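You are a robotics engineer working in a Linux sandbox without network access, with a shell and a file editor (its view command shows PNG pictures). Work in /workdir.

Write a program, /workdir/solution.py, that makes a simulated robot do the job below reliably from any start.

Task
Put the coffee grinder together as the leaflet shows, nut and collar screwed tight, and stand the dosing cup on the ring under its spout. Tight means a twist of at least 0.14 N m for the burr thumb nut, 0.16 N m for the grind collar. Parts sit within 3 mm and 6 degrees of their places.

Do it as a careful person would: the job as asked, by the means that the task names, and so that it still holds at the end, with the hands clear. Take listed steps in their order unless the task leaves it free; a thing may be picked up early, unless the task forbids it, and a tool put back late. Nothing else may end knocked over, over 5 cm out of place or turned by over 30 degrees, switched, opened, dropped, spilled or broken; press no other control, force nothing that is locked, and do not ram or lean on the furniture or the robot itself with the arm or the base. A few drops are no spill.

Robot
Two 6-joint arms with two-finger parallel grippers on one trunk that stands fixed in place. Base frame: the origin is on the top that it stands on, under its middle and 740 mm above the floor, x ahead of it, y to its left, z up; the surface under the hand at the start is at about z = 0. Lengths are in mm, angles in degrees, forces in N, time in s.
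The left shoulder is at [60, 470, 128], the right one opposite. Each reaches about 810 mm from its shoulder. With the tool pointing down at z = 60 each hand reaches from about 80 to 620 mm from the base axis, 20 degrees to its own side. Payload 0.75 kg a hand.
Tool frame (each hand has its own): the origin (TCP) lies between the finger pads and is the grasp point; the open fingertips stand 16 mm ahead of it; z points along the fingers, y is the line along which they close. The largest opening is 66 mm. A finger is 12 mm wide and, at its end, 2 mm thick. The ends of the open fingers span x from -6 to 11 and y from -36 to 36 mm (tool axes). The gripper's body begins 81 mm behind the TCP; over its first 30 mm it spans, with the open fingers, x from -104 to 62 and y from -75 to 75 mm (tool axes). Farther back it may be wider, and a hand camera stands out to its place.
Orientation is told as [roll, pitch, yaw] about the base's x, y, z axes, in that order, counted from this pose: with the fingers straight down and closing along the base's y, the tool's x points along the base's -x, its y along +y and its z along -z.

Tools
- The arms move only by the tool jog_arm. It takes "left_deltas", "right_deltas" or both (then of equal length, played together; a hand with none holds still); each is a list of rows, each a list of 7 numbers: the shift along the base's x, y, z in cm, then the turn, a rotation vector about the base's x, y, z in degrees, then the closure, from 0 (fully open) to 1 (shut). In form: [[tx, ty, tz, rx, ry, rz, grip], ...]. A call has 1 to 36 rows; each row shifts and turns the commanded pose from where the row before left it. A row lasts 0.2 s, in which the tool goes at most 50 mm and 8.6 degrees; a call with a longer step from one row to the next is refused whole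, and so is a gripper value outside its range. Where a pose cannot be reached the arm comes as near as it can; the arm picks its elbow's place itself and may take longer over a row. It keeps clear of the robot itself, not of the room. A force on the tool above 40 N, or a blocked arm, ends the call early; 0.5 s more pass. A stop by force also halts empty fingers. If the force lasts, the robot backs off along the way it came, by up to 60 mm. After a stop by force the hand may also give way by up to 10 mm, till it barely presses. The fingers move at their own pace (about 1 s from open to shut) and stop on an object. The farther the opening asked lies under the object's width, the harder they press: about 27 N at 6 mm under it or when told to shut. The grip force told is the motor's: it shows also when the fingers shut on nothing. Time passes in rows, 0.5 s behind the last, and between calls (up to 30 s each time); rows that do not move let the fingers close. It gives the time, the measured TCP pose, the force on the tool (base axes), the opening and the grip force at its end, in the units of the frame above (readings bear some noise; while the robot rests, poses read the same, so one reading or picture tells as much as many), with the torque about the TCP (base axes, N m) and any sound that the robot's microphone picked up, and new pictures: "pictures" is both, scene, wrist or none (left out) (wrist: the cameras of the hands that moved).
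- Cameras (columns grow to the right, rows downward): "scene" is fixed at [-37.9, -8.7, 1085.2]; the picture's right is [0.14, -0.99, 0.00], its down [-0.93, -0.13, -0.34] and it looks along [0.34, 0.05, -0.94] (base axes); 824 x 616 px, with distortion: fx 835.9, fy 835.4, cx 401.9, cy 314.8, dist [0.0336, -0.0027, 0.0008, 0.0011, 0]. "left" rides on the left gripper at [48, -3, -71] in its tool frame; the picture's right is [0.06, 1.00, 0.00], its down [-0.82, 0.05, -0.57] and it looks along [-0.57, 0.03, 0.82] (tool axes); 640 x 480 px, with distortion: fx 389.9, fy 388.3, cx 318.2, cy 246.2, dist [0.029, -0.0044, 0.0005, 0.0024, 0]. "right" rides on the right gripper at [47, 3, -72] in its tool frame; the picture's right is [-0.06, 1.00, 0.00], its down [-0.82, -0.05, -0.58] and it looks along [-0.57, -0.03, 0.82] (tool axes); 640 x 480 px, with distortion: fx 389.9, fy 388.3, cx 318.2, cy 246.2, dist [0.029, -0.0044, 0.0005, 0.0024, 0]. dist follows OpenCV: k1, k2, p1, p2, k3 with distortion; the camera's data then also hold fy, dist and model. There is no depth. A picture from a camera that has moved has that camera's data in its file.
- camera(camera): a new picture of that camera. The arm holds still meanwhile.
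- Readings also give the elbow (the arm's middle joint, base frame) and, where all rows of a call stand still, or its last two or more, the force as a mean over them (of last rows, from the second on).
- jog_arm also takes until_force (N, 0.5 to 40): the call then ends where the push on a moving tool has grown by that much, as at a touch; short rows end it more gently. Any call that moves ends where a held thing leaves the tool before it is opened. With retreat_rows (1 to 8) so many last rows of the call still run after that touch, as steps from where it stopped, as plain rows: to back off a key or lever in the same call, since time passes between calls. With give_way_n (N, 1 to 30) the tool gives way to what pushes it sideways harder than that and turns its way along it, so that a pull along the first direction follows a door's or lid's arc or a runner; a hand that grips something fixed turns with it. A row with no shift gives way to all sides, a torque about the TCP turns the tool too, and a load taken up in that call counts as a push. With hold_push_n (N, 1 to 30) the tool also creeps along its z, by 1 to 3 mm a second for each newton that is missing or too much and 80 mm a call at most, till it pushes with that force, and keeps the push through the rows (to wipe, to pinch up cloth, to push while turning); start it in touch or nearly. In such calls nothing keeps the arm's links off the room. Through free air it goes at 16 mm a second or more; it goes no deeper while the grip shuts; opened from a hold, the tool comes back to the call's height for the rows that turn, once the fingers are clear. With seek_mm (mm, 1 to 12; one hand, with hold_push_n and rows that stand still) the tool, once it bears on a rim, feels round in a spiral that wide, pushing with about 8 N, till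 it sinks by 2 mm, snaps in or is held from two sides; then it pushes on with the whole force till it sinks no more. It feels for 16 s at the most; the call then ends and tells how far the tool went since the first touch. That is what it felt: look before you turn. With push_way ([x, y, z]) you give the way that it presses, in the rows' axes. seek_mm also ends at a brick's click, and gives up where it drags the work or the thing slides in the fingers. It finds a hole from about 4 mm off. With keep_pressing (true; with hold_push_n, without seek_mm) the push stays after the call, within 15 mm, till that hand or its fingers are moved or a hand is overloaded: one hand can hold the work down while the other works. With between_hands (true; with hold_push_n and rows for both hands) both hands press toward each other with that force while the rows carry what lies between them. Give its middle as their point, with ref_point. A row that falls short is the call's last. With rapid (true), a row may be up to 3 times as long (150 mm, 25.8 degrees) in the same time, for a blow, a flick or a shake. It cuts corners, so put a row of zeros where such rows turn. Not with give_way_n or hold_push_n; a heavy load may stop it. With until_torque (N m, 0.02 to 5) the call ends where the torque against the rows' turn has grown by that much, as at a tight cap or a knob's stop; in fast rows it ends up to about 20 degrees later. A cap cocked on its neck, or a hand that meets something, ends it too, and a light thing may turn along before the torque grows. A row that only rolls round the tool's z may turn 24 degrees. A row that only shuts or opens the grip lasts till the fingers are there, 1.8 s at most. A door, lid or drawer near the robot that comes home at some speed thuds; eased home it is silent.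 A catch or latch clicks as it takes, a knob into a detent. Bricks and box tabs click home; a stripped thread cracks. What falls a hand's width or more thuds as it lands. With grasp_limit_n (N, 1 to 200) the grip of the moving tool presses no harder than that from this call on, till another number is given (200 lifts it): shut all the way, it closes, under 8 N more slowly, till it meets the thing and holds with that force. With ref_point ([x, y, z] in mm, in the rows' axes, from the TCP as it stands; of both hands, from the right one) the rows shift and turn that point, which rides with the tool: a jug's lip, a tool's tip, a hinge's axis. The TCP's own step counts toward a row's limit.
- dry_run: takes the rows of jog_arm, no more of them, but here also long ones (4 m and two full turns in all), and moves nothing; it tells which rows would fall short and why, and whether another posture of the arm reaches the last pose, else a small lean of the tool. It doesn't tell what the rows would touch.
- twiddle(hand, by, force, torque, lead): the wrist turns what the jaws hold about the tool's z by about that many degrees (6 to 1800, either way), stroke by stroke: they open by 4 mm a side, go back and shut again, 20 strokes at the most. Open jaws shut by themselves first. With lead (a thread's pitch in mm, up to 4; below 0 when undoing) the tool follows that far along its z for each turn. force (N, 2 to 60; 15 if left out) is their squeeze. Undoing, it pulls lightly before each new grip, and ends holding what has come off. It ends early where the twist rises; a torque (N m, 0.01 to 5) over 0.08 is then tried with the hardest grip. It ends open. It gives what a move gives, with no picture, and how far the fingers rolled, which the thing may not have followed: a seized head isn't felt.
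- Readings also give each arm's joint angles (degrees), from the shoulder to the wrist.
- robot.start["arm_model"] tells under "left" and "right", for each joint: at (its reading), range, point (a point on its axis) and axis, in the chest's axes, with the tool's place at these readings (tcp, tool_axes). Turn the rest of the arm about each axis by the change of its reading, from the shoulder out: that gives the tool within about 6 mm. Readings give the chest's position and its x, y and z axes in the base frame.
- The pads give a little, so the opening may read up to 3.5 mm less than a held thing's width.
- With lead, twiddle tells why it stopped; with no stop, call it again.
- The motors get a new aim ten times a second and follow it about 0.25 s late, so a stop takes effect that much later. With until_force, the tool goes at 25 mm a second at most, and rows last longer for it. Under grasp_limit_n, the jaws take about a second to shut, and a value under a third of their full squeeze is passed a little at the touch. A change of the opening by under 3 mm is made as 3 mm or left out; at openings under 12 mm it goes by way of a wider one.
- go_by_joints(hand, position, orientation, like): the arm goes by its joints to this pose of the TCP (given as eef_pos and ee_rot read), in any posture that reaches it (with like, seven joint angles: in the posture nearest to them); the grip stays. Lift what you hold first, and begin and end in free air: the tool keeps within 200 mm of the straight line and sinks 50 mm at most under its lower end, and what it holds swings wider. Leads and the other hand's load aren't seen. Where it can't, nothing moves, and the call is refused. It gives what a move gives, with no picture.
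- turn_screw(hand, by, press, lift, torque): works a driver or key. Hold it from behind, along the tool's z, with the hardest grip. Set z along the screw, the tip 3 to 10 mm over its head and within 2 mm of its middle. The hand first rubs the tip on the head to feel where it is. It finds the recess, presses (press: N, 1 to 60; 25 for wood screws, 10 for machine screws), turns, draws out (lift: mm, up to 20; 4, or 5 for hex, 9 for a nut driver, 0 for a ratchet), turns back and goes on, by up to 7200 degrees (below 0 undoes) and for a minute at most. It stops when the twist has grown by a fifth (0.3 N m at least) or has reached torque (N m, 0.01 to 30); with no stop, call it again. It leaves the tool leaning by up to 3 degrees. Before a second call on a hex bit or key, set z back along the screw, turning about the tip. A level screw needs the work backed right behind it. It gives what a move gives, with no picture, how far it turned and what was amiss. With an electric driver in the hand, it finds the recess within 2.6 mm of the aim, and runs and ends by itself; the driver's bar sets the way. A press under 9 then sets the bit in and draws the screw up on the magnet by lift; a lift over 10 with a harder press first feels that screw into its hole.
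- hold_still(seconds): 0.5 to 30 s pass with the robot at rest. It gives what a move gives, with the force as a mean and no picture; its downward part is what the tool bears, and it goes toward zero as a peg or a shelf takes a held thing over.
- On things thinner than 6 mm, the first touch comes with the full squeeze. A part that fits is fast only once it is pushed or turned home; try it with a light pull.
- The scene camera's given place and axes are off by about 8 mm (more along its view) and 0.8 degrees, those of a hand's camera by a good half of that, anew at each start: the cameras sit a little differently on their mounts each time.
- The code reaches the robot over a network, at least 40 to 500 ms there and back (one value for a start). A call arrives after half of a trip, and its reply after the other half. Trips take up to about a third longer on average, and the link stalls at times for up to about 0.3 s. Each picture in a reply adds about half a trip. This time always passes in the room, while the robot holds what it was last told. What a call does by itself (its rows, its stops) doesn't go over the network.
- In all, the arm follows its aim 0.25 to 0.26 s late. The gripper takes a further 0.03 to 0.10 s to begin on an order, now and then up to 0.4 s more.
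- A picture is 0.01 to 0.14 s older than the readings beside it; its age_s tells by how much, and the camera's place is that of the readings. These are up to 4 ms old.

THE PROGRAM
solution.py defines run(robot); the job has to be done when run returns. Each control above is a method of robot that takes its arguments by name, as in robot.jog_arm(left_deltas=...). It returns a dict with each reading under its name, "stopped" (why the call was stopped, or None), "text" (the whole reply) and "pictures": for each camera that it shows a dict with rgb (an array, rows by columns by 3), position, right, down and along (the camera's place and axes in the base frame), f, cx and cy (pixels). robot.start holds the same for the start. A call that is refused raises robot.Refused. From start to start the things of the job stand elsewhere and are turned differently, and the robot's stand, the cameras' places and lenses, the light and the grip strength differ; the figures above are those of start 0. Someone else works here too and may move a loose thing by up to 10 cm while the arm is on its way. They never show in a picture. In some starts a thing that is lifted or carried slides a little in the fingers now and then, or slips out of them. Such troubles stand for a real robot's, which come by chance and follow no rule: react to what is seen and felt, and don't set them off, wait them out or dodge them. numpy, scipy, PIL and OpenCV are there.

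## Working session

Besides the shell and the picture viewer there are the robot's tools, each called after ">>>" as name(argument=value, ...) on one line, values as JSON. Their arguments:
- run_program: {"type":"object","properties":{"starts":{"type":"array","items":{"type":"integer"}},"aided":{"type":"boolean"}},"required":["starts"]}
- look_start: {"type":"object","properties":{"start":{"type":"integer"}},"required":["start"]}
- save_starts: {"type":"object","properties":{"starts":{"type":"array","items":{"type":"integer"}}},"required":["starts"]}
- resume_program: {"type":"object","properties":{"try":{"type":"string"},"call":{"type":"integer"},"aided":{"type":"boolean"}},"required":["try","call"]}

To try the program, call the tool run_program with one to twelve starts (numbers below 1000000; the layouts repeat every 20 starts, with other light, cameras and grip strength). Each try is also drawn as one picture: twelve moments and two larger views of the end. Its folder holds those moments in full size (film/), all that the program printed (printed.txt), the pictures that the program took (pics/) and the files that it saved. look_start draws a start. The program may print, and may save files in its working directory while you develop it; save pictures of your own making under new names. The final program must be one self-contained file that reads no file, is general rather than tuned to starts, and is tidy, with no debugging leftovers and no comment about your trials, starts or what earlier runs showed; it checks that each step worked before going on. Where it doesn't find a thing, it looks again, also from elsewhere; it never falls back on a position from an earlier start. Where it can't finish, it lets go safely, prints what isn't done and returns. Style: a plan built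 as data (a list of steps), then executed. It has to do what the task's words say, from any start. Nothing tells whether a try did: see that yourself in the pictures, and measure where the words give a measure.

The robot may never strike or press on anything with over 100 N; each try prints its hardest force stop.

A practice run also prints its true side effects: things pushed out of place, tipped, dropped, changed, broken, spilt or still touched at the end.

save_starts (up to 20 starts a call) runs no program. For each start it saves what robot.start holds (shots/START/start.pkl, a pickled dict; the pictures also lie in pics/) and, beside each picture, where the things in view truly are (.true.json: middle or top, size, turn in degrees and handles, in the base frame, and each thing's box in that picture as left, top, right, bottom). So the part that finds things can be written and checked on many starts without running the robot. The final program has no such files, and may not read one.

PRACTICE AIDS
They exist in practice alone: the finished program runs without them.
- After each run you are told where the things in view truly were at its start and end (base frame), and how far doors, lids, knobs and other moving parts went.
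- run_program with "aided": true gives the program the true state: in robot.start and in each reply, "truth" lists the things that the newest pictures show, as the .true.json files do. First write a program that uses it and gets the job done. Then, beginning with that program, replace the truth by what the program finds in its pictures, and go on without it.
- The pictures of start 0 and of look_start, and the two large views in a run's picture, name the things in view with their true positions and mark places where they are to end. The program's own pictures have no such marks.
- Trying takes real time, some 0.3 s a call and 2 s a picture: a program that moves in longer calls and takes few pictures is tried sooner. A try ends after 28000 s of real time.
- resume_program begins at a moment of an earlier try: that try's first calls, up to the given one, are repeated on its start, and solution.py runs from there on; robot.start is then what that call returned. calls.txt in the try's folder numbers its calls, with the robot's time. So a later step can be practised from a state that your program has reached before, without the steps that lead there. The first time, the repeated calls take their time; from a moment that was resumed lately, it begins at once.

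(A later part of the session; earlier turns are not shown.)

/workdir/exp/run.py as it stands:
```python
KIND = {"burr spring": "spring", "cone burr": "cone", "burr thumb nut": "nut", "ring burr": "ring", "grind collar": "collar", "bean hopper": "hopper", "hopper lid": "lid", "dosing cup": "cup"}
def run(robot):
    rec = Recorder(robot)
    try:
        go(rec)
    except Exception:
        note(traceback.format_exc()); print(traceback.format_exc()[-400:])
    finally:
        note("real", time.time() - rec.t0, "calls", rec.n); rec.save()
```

```bash
cd /workdir && ls && wc -l src/*.py && cat build.py mk.sh lg.sh
```

```text
build.py
dev
exp
exp_old
lg.sh
log.txt
mk.sh
pics
runs
shots
solution.py
src
src_s3
src_s4
start0
  166 src/10_geometry.py
  216 src/20_shapes.py
  196 src/30_vision.py
  180 src/40_world.py
  339 src/50_motion.py
  153 src/55_finding.py
  170 src/60_planning.py
  414 src/70_skills.py
   85 src/80_plan.py
 1919 total
"build.py [exp.py]: concatenates src/*.py to lib.py and to solution.py (with an experiment appended, if given)"
import sys,glob
src=''.join(open(f).read() for f in sorted(glob.glob('/workdir/src/*.py')))
open('/workdir/dev/lib.py','w').write(src)
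if len(sys.argv)>1:
    extra='' if sys.argv[1]=='final' else ''.join('\n\n'+open(f).read() for f in sys.argv[1:])
    open('/workdir/solution.py','w').write(src+extra)
#!/bin/sh
# mk.sh eN : dev build; solution.py becomes a stub that imports dev/cur.py (so state can be pickled)
cd /workdir; python3 build.py exp/rec.py exp/run.py exp/lab.py exp/$1.py && mv solution.py dev/cur.py && (cd /tmp; python3 -B -c "import sys;sys.path.insert(0,'/workdir/dev');import cur")
printf 'import sys\nsys.path.insert(0, "/workdir/dev")\nfrom cur import run\n' > solution.py
#!/bin/sh
cat /workdir/runs/$1*/log.txt | tr -s ' ' | sed 's/np.float64//g;s/((/(/g;s/), /, /g' | cut -c1-${2:-200}
```

```bash
cd /workdir && cat src/70_skills.py
```

```text
# ---------------------------------------------------------------- looking

SURVEY = [((260, 380), -10, -10), ((440, 470), -150, 0), ((440, 470), -70, 0), ((370, 180), 60, 0),
          ((370, 180), -15, 0), ((370, 180), -90, 0), ((260, 120), -200, 0), ((110, 240), -30, -10),
          ((110, 240), -80, -10)]


def wake(cell):
    """Takes both arms to rest, and learns from its own fingers how each camera is mounted."""
    for arm in cell.arms.values():
        arm.anchor()
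        arm.move([np.r_[arm.q[0], RESTING[arm.hand][1:]], RESTING[arm.hand]])
    for arm in cell.arms.values():
        place = Place(Fingers(0), np.eye(4), spread(.02, .02, .02, .02), arm.hand)
        for opening, depths in ((FULL_OPENING, (-12, -6, 0, 6, 12)), (20, (0,))):
            arm.set_opening(opening)
            picture = cell.snapshot(arm)
            seen, covariance = cell.world.expect(picture, place)
            fit = locate(picture, Fingers(arm.opening), [shift(d * Z) @ seen for d in depths], covariance, keep=5)
            note("  fingers", arm.hand, fit and fit.support)
            if fit and fit.support > .45:
                cell.world.record(picture, place, fit)
                cell.world.adjust()
        arm.set_opening(FULL_OPENING)


def survey(cell, twist):
    """Pictures of the whole table; the twist varies the views."""
    pictures = []
    for arm in cell.arms.values():
        arm.other.rest()
        side = SIDE[arm.hand]
        for (x, y), yaw, tilt in SURVEY:
            postures = [arm.rig.joints(tool_pose([x, y * side, z], (yaw + twist) * side, tilt)) for z in (320, 370)]
            for q in [q for q in postures if comfort(q) >= 0 and arm.room().clearance(q)[0] > 30][:1]:
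                arm.travel(q)
                pictures.append(cell.picture(arm))
        arm.rest()
    return pictures


def pictures_around(cell, spot):
    """Pictures of the table around a spot, from several sides."""
    pictures = []
    for arm in cell.arms.values():
        heading = bearing(spot - arm.rig.shoulder)
        arm.other.rest()
        for turned in (-60, 0, 60) if norm(spot - arm.rig.shoulder) < 720 else ():
            q = viewpoint(arm, spot * (1, 1, 0), 320, heading + turned, 0)
            if q is not None:
                arm.travel(q)
                pictures.append(cell.picture(arm))
    return pictures


def forget(thing, spot):
    note("  FORGET", thing.name, spot)
    thing.place, thing.last_spot = None, spot


def recover_place(cell, thing):
    """Seeks a thing that is not on the map: near where it last was, then all over the table."""
    if thing.place:
        return
    if thing.last_spot is not None:
        spot, thing.last_spot = thing.last_spot, None
        if find(cell.world, pictures_around(cell, spot), thing):
            return
    for twist in (20, -25):
        if find(cell.world, survey(cell, twist), thing):
            return
    raise Trouble(f"the {thing.name} is nowhere to be seen")


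def view(arm, things, target, distance, yaw, tilt):
    """Looks at things from near this view; returns a fit or None for each."""
    q = viewpoint(arm, target, distance, yaw, tilt)
    if q is None:
        return [None] * len(things)
    arm.travel(q)
    return arm.cell.look(arm, *things)


def take_stock(cell):
    """Maps the table, and the grinder from close by."""
    world = cell.world
    pictures = survey(cell, 0)
    if not find(world, pictures, world.grinder):
        pictures += survey(cell, 20)
    for thing in world.things.values():
        if not thing.place:
            find(world, pictures, thing)
    if not world.grinder.place:
        raise Trouble("the grinder is nowhere to be seen")
    find_wall(world, pictures)
    note("MAP", world.wall, [(t.name, t.place and t.place.pose[:2, 3].round()) for t in world.things.values()])
    del pictures
    for thing in world.things.values():
        if thing.width:
            recover_place(cell, thing)
    for arm in cell.arms.values():
        arm.other.rest()
        for turned, distance, tilt in ((-45, 260, 20), (45, 260, 20), (0, 230, 40)):
            target = apply(world.grinder.place.pose, Grinder.SEAT * Z)
            view(arm, [world.grinder], target, distance, bearing(target - arm.rig.shoulder) + turned, tilt)


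# ---------------------------------------------------------------- taking and setting down

def pick(cell, part, grasp):
    arm, world = grasp.arm, cell.world
    arm.other.rest()
    arm.set_opening(FULL_OPENING)
    pose = grasp.on(part)
    yaw, tilt = bearing(pose[:3, 1]) - 90, np.arcsin(pose[2, 0]) / -DEG
    middle = apply(part.place.pose, part.shape.centre)
    side = np.sign((bearing(middle - arm.rig.shoulder) - yaw + 180) % 360 - 179.9)
    fits = [view(arm, [part], middle, distance + part.width / 2, yaw + side * turned, tilt)[0]
            for turned, distance in ((55, 190), (0, 160))]
    if any(fits):
        arm.set_opening(part.width + 18)
        arm.travel(arm.joints(grasp.on(part) @ shift(-60 * Z)))
        arm.glide(grasp.on(part) @ shift(-BACK * Z))
        fits = cell.look(arm, part)
    if any(fits):
        arm.glide(grasp.on(part))
        cell.look(arm, part)
        arm.settle(grasp.on(part), PINCH, .7, 1)
        arm.set_opening(0, grasp_limit_n=part.squeeze)
        note("  grip", arm.opening, arm.reading("gripper_force"), truth(cell, part))
    if not (any(fits) and arm.grips(part)):
        arm.set_opening(part.width + 18)
        arm.withdraw()
        forget(part, middle)
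        raise Trouble(f"the {part.name} is not where it was")
    held = inv(arm.tool) @ part.place.pose @ turn(Z, grasp.spin)
    part.put(shift(-apply(held, part.pinch * Z) * Y) @ held, np.array([.6, .25, .7, .6 * DEG, DEG, 1e-4]), arm.hand)
    arm.glide(shift(LIFT * Z) @ arm.tool, 10)
    cell.look(arm, part)
    note("  held", arm.opening, truth(cell, part))
    check_hold(arm, part)


def check_hold(arm, part):
    if not arm.grips(part):
        raise Trouble(f"the {part.name} has slipped from the {arm.hand} hand")


def let_go(arm, part, sigma):
    """Opens the fingers, leaving the part where it is, and backs the hand off."""
    pose = arm.tool @ part.place.pose
    arm.push([arm.q])
    arm.set_opening(part.width + 7)
    part.put(pose, sigma)
    arm.glide(arm.tool @ shift(-BACK * Z))


def set_down(arm, part):
    """Stands the held part on a free spot of the table."""
    cost, course = best_course(arm, part, inv(part.place.pose), free_spots(arm, part))
    if not np.isfinite(cost):
        raise Trouble(f"there is no place to set the {part.name} down")
    high, low, spot = course.way
    note("SET DOWN", part.name, spot)
    arm.travel(arm.joints(course.tool(high)))
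    arm.cell.look(arm, part)
    course.glide(low, 2, 1.5)
    course.press(spot - 3 * Z)
    check_hold(arm, part)
    foot = course.foot
    let_go(arm, part, None)
    part.put(shift(foot * (1, 1, 0)), spread(3, .2, .2, .01))


def fetch(cell, part, goal):
    """Gets a part into a hand that can bring it to the goal, by way of the table if need be."""
    for _ in range(3):
        recover_place(cell, part)
        if not part.place.hand:
            grasp = choose_grasp(cell, part, goal) or choose_grasp(cell, part, free_spots(cell.arms["left"], part))
            if grasp is None:
                raise Trouble(f"neither hand can take the {part.name}")
            pick(cell, part, grasp)
        arm = cell.arms[part.place.hand]
        cost, course = best_course(arm, part, inv(part.place.pose), goal)
        if np.isfinite(cost):
            return course
        set_down(arm, part)
    raise Trouble(f"neither hand can bring the {part.name} to its place")


# ---------------------------------------------------------------- fitting parts

@dataclass
class Seat:
    """A part's place in the grinder's frame. Its foot passes a loose mouth, then the rim of the close fit."""
    foot: np.ndarray
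    rim: float
    mouth: float

    def at(self, height):
        return np.r_[self.foot[:2], height]

    def goal(self, grinder, twist=0):
        heights = (grinder.shape.height + 25, self.mouth + 7, self.foot[2])
        return Goal(grinder, [np.array([self.at(z) for z in heights])], twist)


def jostle(thing):
    """Allows for a small slide of a thing that has been touched."""
    thing.put(thing.place.pose, spread(1, .2, .1, .5))


def line_up(cell, course, foot):
    """Holds a part near its place, and measures it against the grinder with both cameras."""
    arm, part, grinder = course.arm, course.part, cell.world.grinder
    arm.other.rest()
    arm.travel(arm.joints(course.tool(course.way[0])))
    fits = cell.look(arm, grinder, part)
    target = apply(grinder.place.pose, foot)
    if fits[0]:
        course.glide(foot, 1.5, 2)
        fits = cell.look(arm, grinder, part)
    arm.other.set_opening(FULL_OPENING)
    seconds = view(arm.other, [grinder, part], target, 260, bearing(target - arm.other.rig.shoulder), 35)
    arm.other.rest()
    check_hold(arm, part)
    note("  lined up", course.foot, truth(cell, part))
    if not (fits[0] or seconds[0]):
        forget(grinder, target)
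        raise Trouble("the grinder is not where it was")
    course.glide(foot, 1.5, 2)


def feel_in(course):
    """Lets the robot feel for the opening that the part stands on."""
    arm = course.arm
    arm.play([arm.aim] * 10, hold_push_n=8, seek_mm=5, push_way=[0, 0, -1])
    arm.aim, arm.anchored = arm.lead(arm.q, 0), False
    note("   seek ->", course.foot, [l for l in arm.cell.reply["text"].split("\n") if not l.startswith(("left", "right", "chest", "t:"))])


def lower(cell, course, seat):
    """Lowers a part into its seat, feeling for it if it stops short."""
    part, depth = course.part, seat.foot[2]
    line_up(cell, course, seat.at(seat.mouth + 7))
    course.glide(seat.at(seat.rim + 2.5), .45, 1)
    course.press(seat.at(seat.rim - 4))
    if course.foot[2] < seat.rim - 2:
        course.press(seat.at(depth - 3))
    if course.foot[2] > depth + 1.5:
        feel_in(course)
    jostle(cell.world.grinder)
    check_hold(course.arm, part)
    if abs(course.foot[2] - depth) > 2.5:
        course.arm.snags.append(course.arm.q)
        course.arm.glide(course.tool(np.r_[course.foot[:2], course.way[0][2]]))
        raise Trouble(f"the {part.name} does not go in")


def confirm(cell, arm, part, foot):
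    """Checks that a part sits at its place, and counts it to the grinder from then on."""
    grinder = cell.world.grinder
    target = apply(grinder.place.pose, foot + part.shape.centre)
    part.put(grinder.place.pose @ shift(foot), spread(.7, 1, 1, .01))
    arm.set_opening(FULL_OPENING)
    for distance, turned in ((0, 0), (200, 40), (200, -40)):
        heading = bearing(target - arm.rig.shoulder) + turned
        fits = view(arm, [grinder, part], target, distance, heading, 25) if distance else cell.look(arm, grinder, part)
        placed = inv(grinder.place.pose) @ part.place.pose
        note("  confirm", part.name, placed[:3, 3] - foot, between(placed[:3, 2], Z), truth(cell, part))
        if fits[1] and norm(placed[:3, 3] - foot) < 2.8 and between(placed[:3, 2], Z) < 6:
            grinder.shape.add(part.shape, foot)
            part.place = None
            return
    if not fits[1]:
        forget(part, target)
    raise Trouble(f"the {part.name} does not sit right")


def insert(cell, part, seat):
    course = fetch(cell, part, seat.goal(cell.world.grinder))
    lower(cell, course, seat)
    let_go(course.arm, part, spread(.7, 1, 1, .01))
    confirm(cell, course.arm, part, seat.foot)


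# ---------------------------------------------------------------- screwing

@dataclass
class Thread:
    """A thread on the grinder's axis. It is tight once the twist is up by rise over so many steps."""
    start: Seat
    end: float
    pitch: float
    rise: float
    steps: int


FIRST_TURN = 96


def arc(tool_at, angles):
    return [tool_at(angle) for angle in np.linspace(angles[0], angles[-1], 2 + int(abs(angles[-1] - angles[0]) / 6))[1:]]


def start_thread(cell, part, thread):
    """Sets a part on its thread, gives it a first turn and pulls to see that it has caught."""
    seat = thread.start
    course = fetch(cell, part, seat.goal(cell.world.grinder, FIRST_TURN))
    arm = course.arm
    if seat.rim - seat.foot[2] > 3:
        lower(cell, course, seat)
    else:
        line_up(cell, course, seat.at(seat.mouth + 7))
        course.glide(seat.at(seat.rim + 2.5), .45, 1)
        below = seat.foot - 3 * Z
        course.press(below)
        course.press(*(below + circle(0 * Z, 1.2, 10)[:, :3]), below)
    arm.anchor()
    foot = course.foot
    arm.push([arm.joints(pose) for pose in arc(lambda angle: course.tool(foot - 3 * Z, angle), (0, FIRST_TURN))])
    note("   turned", course.foot, arm.opening)
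    course.spin -= FIRST_TURN
    foot = course.foot
    course.press(foot + 10 * Z)
    jostle(cell.world.grinder)
    check_hold(arm, part)
    if course.foot[2] > foot[2] + 3.5:
        arm.glide(course.tool(course.way[0]))
        raise Trouble(f"the {part.name} has not caught its thread")
    let_go(arm, part, spread(.7, 1, 1, .01))
    part.put(cell.world.grinder.place.pose @ shift(seat.foot), spread(.7, 1, 1, .01))


def tighten(cell, part, thread):
    """Turns a part down its thread, stroke by stroke, until the twist has risen."""
    grinder = cell.world.grinder
    height = apply(inv(grinder.place.pose), part.place.pose[:3, 3])[2]
    stroke = best_stroke(cell, part, (thread.end, height))
    arm, spins = stroke.arm, stroke.spins
    note("STROKE", arm.hand, stroke.tilt, spins[0] - spins[-1])
    hold, running, rises = grip(part.pinch, stroke.tilt), [], []

    def tool(spin, back=0):
        return grinder.place.pose @ shift(height * Z) @ turn(Z, spin) @ hold @ shift(-back * Z)

    def postures(first, last):
        return [arm.joints(pose) for pose in arc(tool, (first, last))]

    arm.other.rest()
    arm.set_opening(part.width + 10)
    arm.travel(arm.joints(tool(spins[0], 55)))
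    cell.look(arm, grinder, part)
    arm.glide(tool(spins[0], 25))
    cell.look(arm, grinder, part)
    arm.glide(tool(spins[0]))
    sink = thread.pitch * (spins[0] - spins[-1]) / 360
    for number in range(int(2 * (height - thread.end) / sink) + 6):
        arm.settle(tool(spins[0]), PINCH, .8, 1.2)
        arm.set_opening(0, grasp_limit_n=part.squeeze)
        if not arm.grips(part):
            arm.set_opening(part.width + 10)
            raise Trouble(f"the {part.name} is not on its thread")
        stops, twists = spins if number < 2 or height - sink < thread.end + 1.5 * thread.pitch else spins[[0, -1]], []
        for first, last in zip(stops, stops[1:]):
            arm.push(postures(first, last), 20)
            twists.append(arm.reading("ft_torque")[2])
            if len(running) >= 2 and len(stops) > 2:
                rises.append(twists[-1] - np.median(running, axis=0)[len(twists) - 1])
                if len(rises) >= thread.steps and np.mean(rises[-thread.steps:]) > thread.rise:
                    break
        note("  stroke", number, height, np.array(twists), np.array(rises[-len(twists):]), apply(inv(grinder.place.pose) @ arm.tool, PINCH), arm.opening, arm.reading("gripper_force"))
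        arm.set_opening(part.width + 10)
        height = max(height - sink, thread.end)
        jostle(grinder)
        if len(rises) >= thread.steps and np.mean(rises[-thread.steps:]) > thread.rise:
            arm.glide(arm.tool @ shift(-BACK * Z))
            confirm(cell, arm, part, thread.end * Z)
            return
        if len(stops) > 2:
            running.append(twists)
        part.put(grinder.place.pose @ shift(height * Z), spread(.5, 1, .5, .01))
        arm.move(postures(spins[-1], spins[0]))
        cell.look(arm, grinder, part)
        note("   ", truth(cell, part))
    raise Trouble(f"the {part.name} does not come tight")


# ---------------------------------------------------------------- the cup

def cup_goal(cell, cup):
    """The ways in under the spout that are clear for the cup."""
    grinder, room = cell.world.grinder, planning_room(cell.arms["left"], cup, FULL_OPENING)
    over, ways = Grinder.RING + 5 * Z, []
    for side in (-Y, X, -X, unit(X - Y), unit(-X - Y)):
        way = np.array([over + 55 * side + 30 * Z, over + 55 * side, over + 28 * side, over, Grinder.RING])
        if room.distance(apply(grinder.place.pose, way[:3, None] + cup.shape.skin)).min() > 3:
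            ways.append(way)
    return Goal(grinder, ways)


def stand_cup(cell, cup):
    course = fetch(cell, cup, cup_goal(cell, cup))
    line_up(cell, course, course.way[1])
    course.glide(course.way[-2], 1, 1.5)
    cell.look(course.arm, cell.world.grinder, cup)
    course.glide(course.way[-2] - 2 * Z, .6, 1)
    course.press(Grinder.RING - 3 * Z)
    check_hold(course.arm, cup)
    let_go(course.arm, cup, spread(.7, 1, 1, .01))
    confirm(cell, course.arm, cup, Grinder.RING)
```

```bash
cd /workdir && cat src/10_geometry.py src/20_shapes.py
```

```text
"""Assembles the coffee grinder with two arms and their wrist cameras.

Edge models of the things are fitted to the pictures. One least-squares map holds the places
of the things and the errors of the arms and cameras. PLAN, at the end, lists the steps.
Lengths are in mm, joint angles in radians, other angles in degrees.
"""
from contextlib import suppress
from dataclasses import dataclass
from functools import cached_property
from itertools import product
from operator import itemgetter

import cv2
import numpy as np
from scipy.linalg import block_diag
from scipy.spatial.transform import Rotation

DEG = np.pi / 180
X, Y, Z = np.eye(3)


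class Trouble(Exception):
    """A step, or one try at it, did not work."""


# ---------------------------------------------------------------- rigid motions

def norm(v):
    return np.linalg.norm(v, axis=-1)


def unit(v):
    return v / np.maximum(norm(v), 1e-9)[..., None]


def frame(rotation, position):
    T = np.eye(4)
    T[:3, :3], T[:3, 3] = rotation, position
    return T


def shift(position):
    return frame(np.eye(3), position)


def exp(twist):
    return frame(cv2.Rodrigues(np.float64(twist[3:]))[0], twist[:3])


def log(T):
    return np.concatenate([T[:3, 3], Rotation.from_matrix(T[:3, :3]).as_rotvec()])


def turn(axis, degrees):
    return exp(np.r_[0, 0, 0, axis * degrees * DEG])


def inv(T):
    return frame(T[:3, :3].T, -T[:3, :3].T @ T[:3, 3])


def apply(T, points):
    return np.asarray(points, float) @ T[:3, :3].T + T[:3, 3]


def adjoint(T):
    R, (x, y, z) = T[:3, :3], T[:3, 3]
    A = np.zeros((6, 6))
    A[:3, :3] = A[3:, 3:] = R
    A[:3, 3:] = np.array([[0, -z, y], [z, 0, -x], [-y, x, 0]]) @ R
    return A


def spread(across, along, lean, spin):
    """Standard deviations of a pose, across and along its z axis."""
    return np.array([across, across, along, lean * DEG, lean * DEG, spin * DEG])


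def bearing(v):
    return np.arctan2(v[1], v[0]) / DEG


def between(a, b):
    return np.arccos(np.clip(unit(a) @ unit(b), -1, 1)) / DEG


def tool_pose(position, yaw, tilt):
    """Fingers down, then tipped about their closing line to point towards the yaw."""
    return shift(position) @ turn(Z, yaw) @ turn(Y, 180 - tilt)


# ---------------------------------------------------------------- kinematics

SIDE = {"left": 1, "right": -1}
UPPER_ARM, FOREARM, HAND = np.array([59.5, 0, 300]), 300, 199.8
JOINT_AXES = (2, 1, 1, 2, 1, 2)
JOINT_STEPS = (0 * Z, 0 * Z, UPPER_ARM, FOREARM * Z, 0 * Z, HAND * Z)
JOINT_RANGE = np.array([[-150, -85, 30, -130, 15, -165], [150, 66, 160, 130, 122, 165]]) * DEG


def chain(q):
    """The frames of the joints, from the shoulder, for one or many postures."""
    q = np.asarray(q)
    frames, T = [], np.eye(4)
    for joint, (axis, step) in enumerate(zip(JOINT_AXES[:q.shape[-1]], JOINT_STEPS)):
        M = np.tile(shift(step), q.shape[:-1] + (1, 1))
        i, j = (axis + 1) % 3, (axis + 2) % 3
        M[..., i, i] = M[..., j, j] = np.cos(q[..., joint])
        M[..., j, i] = np.sin(q[..., joint])
        M[..., i, j] = -M[..., j, i]
        T = T @ M
        frames.append(T)
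    return frames


def posture(T):
    """The elbow-up joint angles for one or many tool poses seen from the shoulder; NaN if out of reach."""
    x, y, z = np.moveaxis(T[..., :3, 3] - HAND * T[..., :3, 2], -1, 0)
    upper, crook = norm(UPPER_ARM), np.arctan2(UPPER_ARM[0], UPPER_ARM[2])
    cosine = (x * x + y * y + z * z - upper ** 2 - FOREARM ** 2) / (2 * upper * FOREARM)
    bend = np.arccos(np.where(abs(cosine) <= 1, cosine, np.nan))
    lift = np.arctan2(np.hypot(x, y), z) - crook - np.arctan2(FOREARM * np.sin(bend), upper + FOREARM * cosine)
    arm = [np.arctan2(y, x), lift, bend + crook]
    M = chain(np.stack(arm, -1))[-1].swapaxes(-1, -2) @ T
    wrist = [np.arctan2(M[..., 1, 2], M[..., 0, 2]), np.arccos(np.clip(M[..., 2, 2], -1, 1)),
             np.arctan2(M[..., 2, 1], -M[..., 2, 0])]
    return np.stack(arm + wrist, -1)


def comfort(q):
    """By how many degrees a posture keeps within the joints' ranges; NaN if it is out of reach."""
    return np.minimum(q - JOINT_RANGE[0], JOINT_RANGE[1] - q).min(-1) / DEG


class Rig:
    """Where an arm and its camera truly are: errors of its base, joint zeros and camera mount."""
    SIGMA = np.r_[spread(5, 4, .6, .6), np.array([.8, .8, 1.2, 3, 2.5, 2]) * DEG, spread(4, 8, 1, 1)]

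    def __init__(self, hand):
        side = SIDE[hand]
        self.shoulder = np.array([60, 470 * side, 127.9])
        along, right = unit(np.array([-.574, .035 * side, .818])), np.array([.06 * side, .998, 0])
        down = unit(np.cross(along, right))
        self.design = frame(np.c_[np.cross(down, along), down, along], [47.5, -2.9 * side, -72])
        self.correct(np.zeros(18))

    def correct(self, errors):
        self.errors = errors
        self.base = shift(self.shoulder) @ exp(errors[:6])
        self.mount = self.design @ exp(errors[12:])

    def frames(self, q):
        return [self.base @ T for T in chain(q + self.errors[6:12])]

    def tool(self, q):
        return self.frames(q)[-1]

    def joints(self, T):
        return posture(inv(self.base) @ T) - self.errors[6:12]

    def twists(self, q):
        """The tool pose and its world twists for the errors of the base and of each joint."""
        frames = np.array(self.frames(q))
        axes = frames[range(6), :3, JOINT_AXES]
        joints = np.hstack([np.cross(frames[:, :3, 3], axes), axes]).T
        return frames[-1], np.hstack([adjoint(shift(self.base[:3, 3])), joints])


# ---------------------------------------------------------------- shapes
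# A shape tells its edges as seen from an eye (rows of a point and a direction), the signed
# distance of points from its surface, some points of its skin, the attitudes it can rest in,
# and how far its sizes may be off (flaw).

def circle(centre, radius, count):
    angle = (np.arange(count) + .5) * 2 * np.pi / count
    out = np.c_[np.cos(angle), np.sin(angle), 0 * angle]
    return np.hstack([centre + radius * out, np.cross(Z, out)])


def segment(a, b, count):
    a, b = np.asarray(a, float), np.asarray(b, float)
    share = (np.arange(count)[:, None] + .5) / count
    return np.hstack([a + (b - a) * share, np.tile(unit(b - a), (count, 1))])


def flanks(centre, low, high, eye, count):
    """The two outlines of a cone given by its (radius, height) at both ends."""
    (r0, z0), (r1, z1), e = low, high, eye - centre
    cosine = (r0 + (r0 - r1) * (z0 - e[2]) / (z1 - z0)) / max(norm(e[:2]), 1e-6)
    if abs(cosine) >= 1:
        return []
    angles = np.arctan2(e[1], e[0]) + np.array([1, -1]) * np.arccos(cosine)
    ways = np.c_[np.cos(angles), np.sin(angles), 0 * angles]
    return [segment(centre + r0 * u + z0 * Z, centre + r1 * u + z1 * Z, count) for u in ways]


def capsule_distance(points, a, b, radius):
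    a, b = np.asarray(a, float), np.asarray(b, float)
    share = np.clip((points - a) @ (b - a) / ((b - a) @ (b - a)), 0, 1)
    return norm(points - a - share[..., None] * (b - a)) - radius


class Box:
    """A box with rounded edges."""
    flaw = 1.5

    def __init__(self, centre, half, fillet):
        self.centre, self.core, self.fillet = np.array(centre, float), np.array(half) - fillet, fillet
        self.radius, self.widest = norm(np.array(half)), max(half)
        steps = np.array(list(product((-1, -.5, 0, .5, 1), repeat=3)))
        self.skin = self.centre + steps[(abs(steps) == 1).sum(1) >= 2] * half
        self.rests = [turn(Z, yaw) for yaw in range(0, 180, 15)]

    def edges(self, eye):
        lines = []
        for axis, si, sj in product(range(3), (1, -1), (1, -1)):
            i, j = (axis + 1) % 3, (axis + 2) % 3
            middle = self.centre.copy()
            middle[[i, j]] += self.core[[i, j]] * (si, sj)
            e, half = (eye - middle)[[i, j]], self.core[axis] * np.eye(3)[axis]
            opening = np.arccos(min(self.fillet / norm(e), 1))
            for angle in np.arctan2(e[1], e[0]) + np.array([opening, -opening]):
                if np.cos(angle) * si > 0 and np.sin(angle) * sj > 0:
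                    middle[[i, j]] += self.fillet * np.cos(angle), self.fillet * np.sin(angle)
                    lines.append(segment(middle - half, middle + half, 1 + int(self.core[axis] / 4)))
                    break
        return np.vstack(lines)

    def distance(self, points):
        over = abs(points - self.centre) - self.core
        return norm(np.maximum(over, 0)) + np.minimum(over.max(-1), 0) - self.fillet


class Leaflet(Box):
    """A leaning sheet that faces the robot; the box behind it takes in its props."""

    def __init__(self):
        super().__init__([90, 0, 148.5], [90, 210, 148.5], 1)
        self.skin = self.skin[self.skin[:, 0] == 0]
        self.rests = [turn(Z, yaw) @ turn(Y, 26.8) for yaw in range(-50, 51, 10)]

    def edges(self, eye):
        corners = np.array([(0, -210, 0), (0, 210, 0), (0, 210, 297), (0, -210, 297)])
        return np.vstack([segment(a, b, 40) for a, b in zip(corners, np.roll(corners, 1, 0))])


class Turned:
    """A body of revolution: its (radius, height) outline, and which corners and sides show."""
    GRID, PAD = 5, 6
    flaw = .12

    def __init__(self, outline, rims, sides):
        self.outline, self.rims, self.sides = np.array(outline, float), rims, sides
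        self.widest, self.height = self.outline.max(0)
        self.centre, self.radius = Z * self.height / 2, np.hypot(self.widest, self.height / 2)
        hull = cv2.convexHull(np.float32(np.vstack([self.outline, [(0, 0), (0, self.height)]])))[:, 0]
        self.skin = np.vstack([circle(z * Z, r, 12)[:, :3] for r, z in hull if r > 0])
        self.rests = [np.eye(4)]
        for a, b in zip(hull, np.roll(hull, -1, 0)):
            along = unit(b - a)
            if max(a[0], b[0]) > 0 and min(a[1], b[1]) < self.height and norm(b - a) > 9 and along[0] < .9:
                self.rests += [turn(Z, yaw) @ turn(Y, bearing(along)) for yaw in range(0, 360, 15)]
        self.rests.append(turn(Y, 180))

    def edges(self, eye):
        corners = self.outline
        lines = [circle(corners[i, 1] * Z, corners[i, 0], int(24 + corners[i, 0])) for i in self.rims]
        for i in self.sides:
            count = 3 + int(abs(corners[i + 1, 1] - corners[i, 1]) / 3)
            lines += flanks(0 * Z, corners[i], corners[i + 1], eye, count)
        return np.vstack(lines)

    @cached_property
    def field(self):
        size = np.int32((np.array([self.height, self.widest]) + 2 * self.PAD) * self.GRID)
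        solid = np.zeros(size, np.uint8)
        cv2.fillPoly(solid, [np.int32((self.outline + (0, self.PAD)) * self.GRID * 8)], 1, shift=3)
        outside, inside = (cv2.distanceTransform(m, cv2.DIST_L2, 0) for m in (1 - solid, solid))
        return (outside - np.maximum(inside - 1, 0)) / self.GRID

    def distance(self, points):
        cell = np.stack([points[..., 2] + self.PAD, norm(points[..., :2])], -1) * self.GRID
        near = np.clip(cell, 0, np.array(self.field.shape) - 1)
        i = np.rint(near).astype(int)
        beyond = norm(cell - near) / self.GRID
        value = self.field[i[..., 0], i[..., 1]]
        return np.where(beyond > 0, np.maximum(np.hypot(value, beyond), value + .7 * beyond), value)


class Coil(Turned):
    """A spring. Only its outline counts, since its turns would pass for rims."""
    flaw = .35

    def edges(self, eye):
        lines = flanks(0 * Z, (self.widest, 1), (self.widest, self.height - 1), eye, 12)
        for z, way in ((0, -1), (self.height, 1)):
            rim = circle(z * Z, self.widest, 20)
            facing = ((eye - rim[:, :3]) * rim[:, :3] * (1, 1, 0)).sum(1) > 0
            lines.append(rim[facing != ((eye[2] - z) * way > 0)])
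        return np.vstack(lines)


class Grinder:
    """The grinder about the foot of its axis, with its spout towards -y, and the parts fitted so far."""
    SEAT, FLOOR, POCKET_FLOOR, SHAFT_TOP = 146.1, 126.9, 133.1, 169.3
    POCKETS = [apply(turn(Z, angle), 24 * X) for angle in (90, 210, 330)]
    RING = np.array([0, -93.3, 10.3])
    SPOUT = [(0, -50, 104), (0, -83, 99), (0, -91, 89)]
    plate = Box([0, -28.6, 5.5], [61.1, 106.3, 4.8], 2)
    body = Box([0, 9.8, 68], [57.7, 64.5, 59], 12.2)
    seat = Turned([(0, 120), (31.9, 120), (31.9, SEAT), (16.55, SEAT), (16.55, FLOOR), (3.85, FLOOR),
                   (3.85, SHAFT_TOP - .6), (3.2, SHAFT_TOP), (0, SHAFT_TOP)], rims=[2, 3, 4, 6], sides=[])
    centre, widest, flaw = np.array([0, -20., 70]), 60, .12

    def __init__(self):
        self.parts, self.skin = [], np.vstack([self.plate.skin, self.body.skin, self.seat.skin])
        self.radius, self.height = 150, self.SHAFT_TOP

    def add(self, shape, foot):
        self.parts.append((shape, foot))
        self.skin = np.vstack([self.skin, shape.skin + foot])
        self.radius, self.height = norm(self.skin - self.centre).max(), self.skin[:, 2].max()

    def edges(self, eye):
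        lines = [part.edges(eye) for part in (self.plate, self.body, self.seat)]
        lines += [shape.edges(eye - foot) + np.r_[foot, 0, 0, 0] for shape, foot in self.parts]
        lines += [circle(self.RING, radius, 40) for radius in (27.95, 30.85)]
        for pocket in self.POCKETS:
            lines += [circle(pocket + z * Z, 5.2, 20) for z in (self.SEAT, self.POCKET_FLOOR)]
        return np.vstack(lines + flanks(0 * Z, (3.85, 136), (3.85, 167), eye, 10))

    def distance(self, points):
        seat, depth = self.seat.distance(points), points[..., 2] - self.POCKET_FLOOR
        for pocket in self.POCKETS:
            seat = np.maximum(seat, np.minimum(5.2 - norm(points[..., :2] - pocket[:2]), depth))
        spout = [capsule_distance(points, a, b, 10.5) for a, b in zip(self.SPOUT, self.SPOUT[1:])]
        parts = [shape.distance(points - foot) for shape, foot in self.parts]
        return np.min([self.plate.distance(points), self.body.distance(points), seat] + spout + parts, axis=0)


class Fingers:
    """The fingers at one opening, in the tool frame."""
    TIP = 16.4
    centre, radius, widest, flaw = np.array([3., 0, 0]), 60, 60, .12

    def __init__(self, opening):
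        self.opening = opening

    def corners(self, side, depth):
        """The cross-section of a finger at this depth behind its tip."""
        x = (-1.5 - .366 * depth, 8.25 + .201 * depth)
        y = (self.opening / 2 - .08 + .102 * depth, self.opening / 2 + 2.02 + .438 * depth)
        return np.array([(x[i], side * y[j], self.TIP - depth) for i, j in ((0, 0), (1, 0), (1, 1), (0, 1))])

    def edges(self, eye):
        lines = []
        for side in (1, -1):
            at = self.corners
            lines += [segment(at(side, 2)[0], at(side, 55)[0], 24), segment(at(side, 1)[2], at(side, 26)[2], 16),
                      segment(at(side, 0)[0] + X, at(side, 0)[1] - X, 8)]
        return np.vstack(lines)

    def distance(self, points):
        return np.full(points.shape[:-1], np.inf)

    def hulls(self):
        return [np.vstack([self.corners(side, 0), self.corners(side, 60), self.corners(side, 75)[0],
                           (10, side * (self.opening / 2 + 60), -55)]) for side in (1, -1)]


SPRING = Coil([(0, 0), (4.6, 0), (4.6, 25.8), (0, 25.8)], rims=[], sides=[])
CONE = Turned([(4, 0), (12.6, 0), (12.6, 4.7), (8.85, 18.3), (8.85, 34), (4, 34)], rims=[1, 4, 5], sides=[1, 2, 3])
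NUT = Turned([(0, .5), (9.95, .5), (9.95, 13.4), (8.6, 15.1), (0, 15.1)], rims=[1, 2, 3], sides=[1])
RING = Turned([(12.6, .5), (16, .5), (16, 20.2), (28.7, 20.2), (28.7, 29.7), (15.8, 29.7)],
              rims=[0, 1, 3, 4, 5], sides=[1, 3])
COLLAR = Turned([(32.5, 0), (36.1, 0), (36.1, 35.5), (28.75, 35.5), (28.75, 51.6), (21.65, 51.6), (21.65, 33.5),
                 (32.5, 32.5)], rims=[1, 2, 3, 4, 5, 6], sides=[1, 3])
HOPPER = Turned([(15, .5), (20.8, .5), (20.8, 12.1), (28.75, 12.1), (28.75, 67.9), (25.7, 67.9), (25.7, 15)],
                rims=[1, 3, 4, 5], sides=[1, 3])
LID = Turned([(0, .5), (25.2, .5), (25.2, 7.3), (29, 7.3), (29, 10.2), (8.85, 10.2), (8.85, 25.8), (7, 28), (0, 28)],
             rims=[1, 3, 4, 5, 6, 7], sides=[1, 5])
CUP = Turned([(0, .3), (27, .3), (26.8, 57.7), (26, 57.7), (24, 2), (0, 2)], rims=[1, 2], sides=[1])
```

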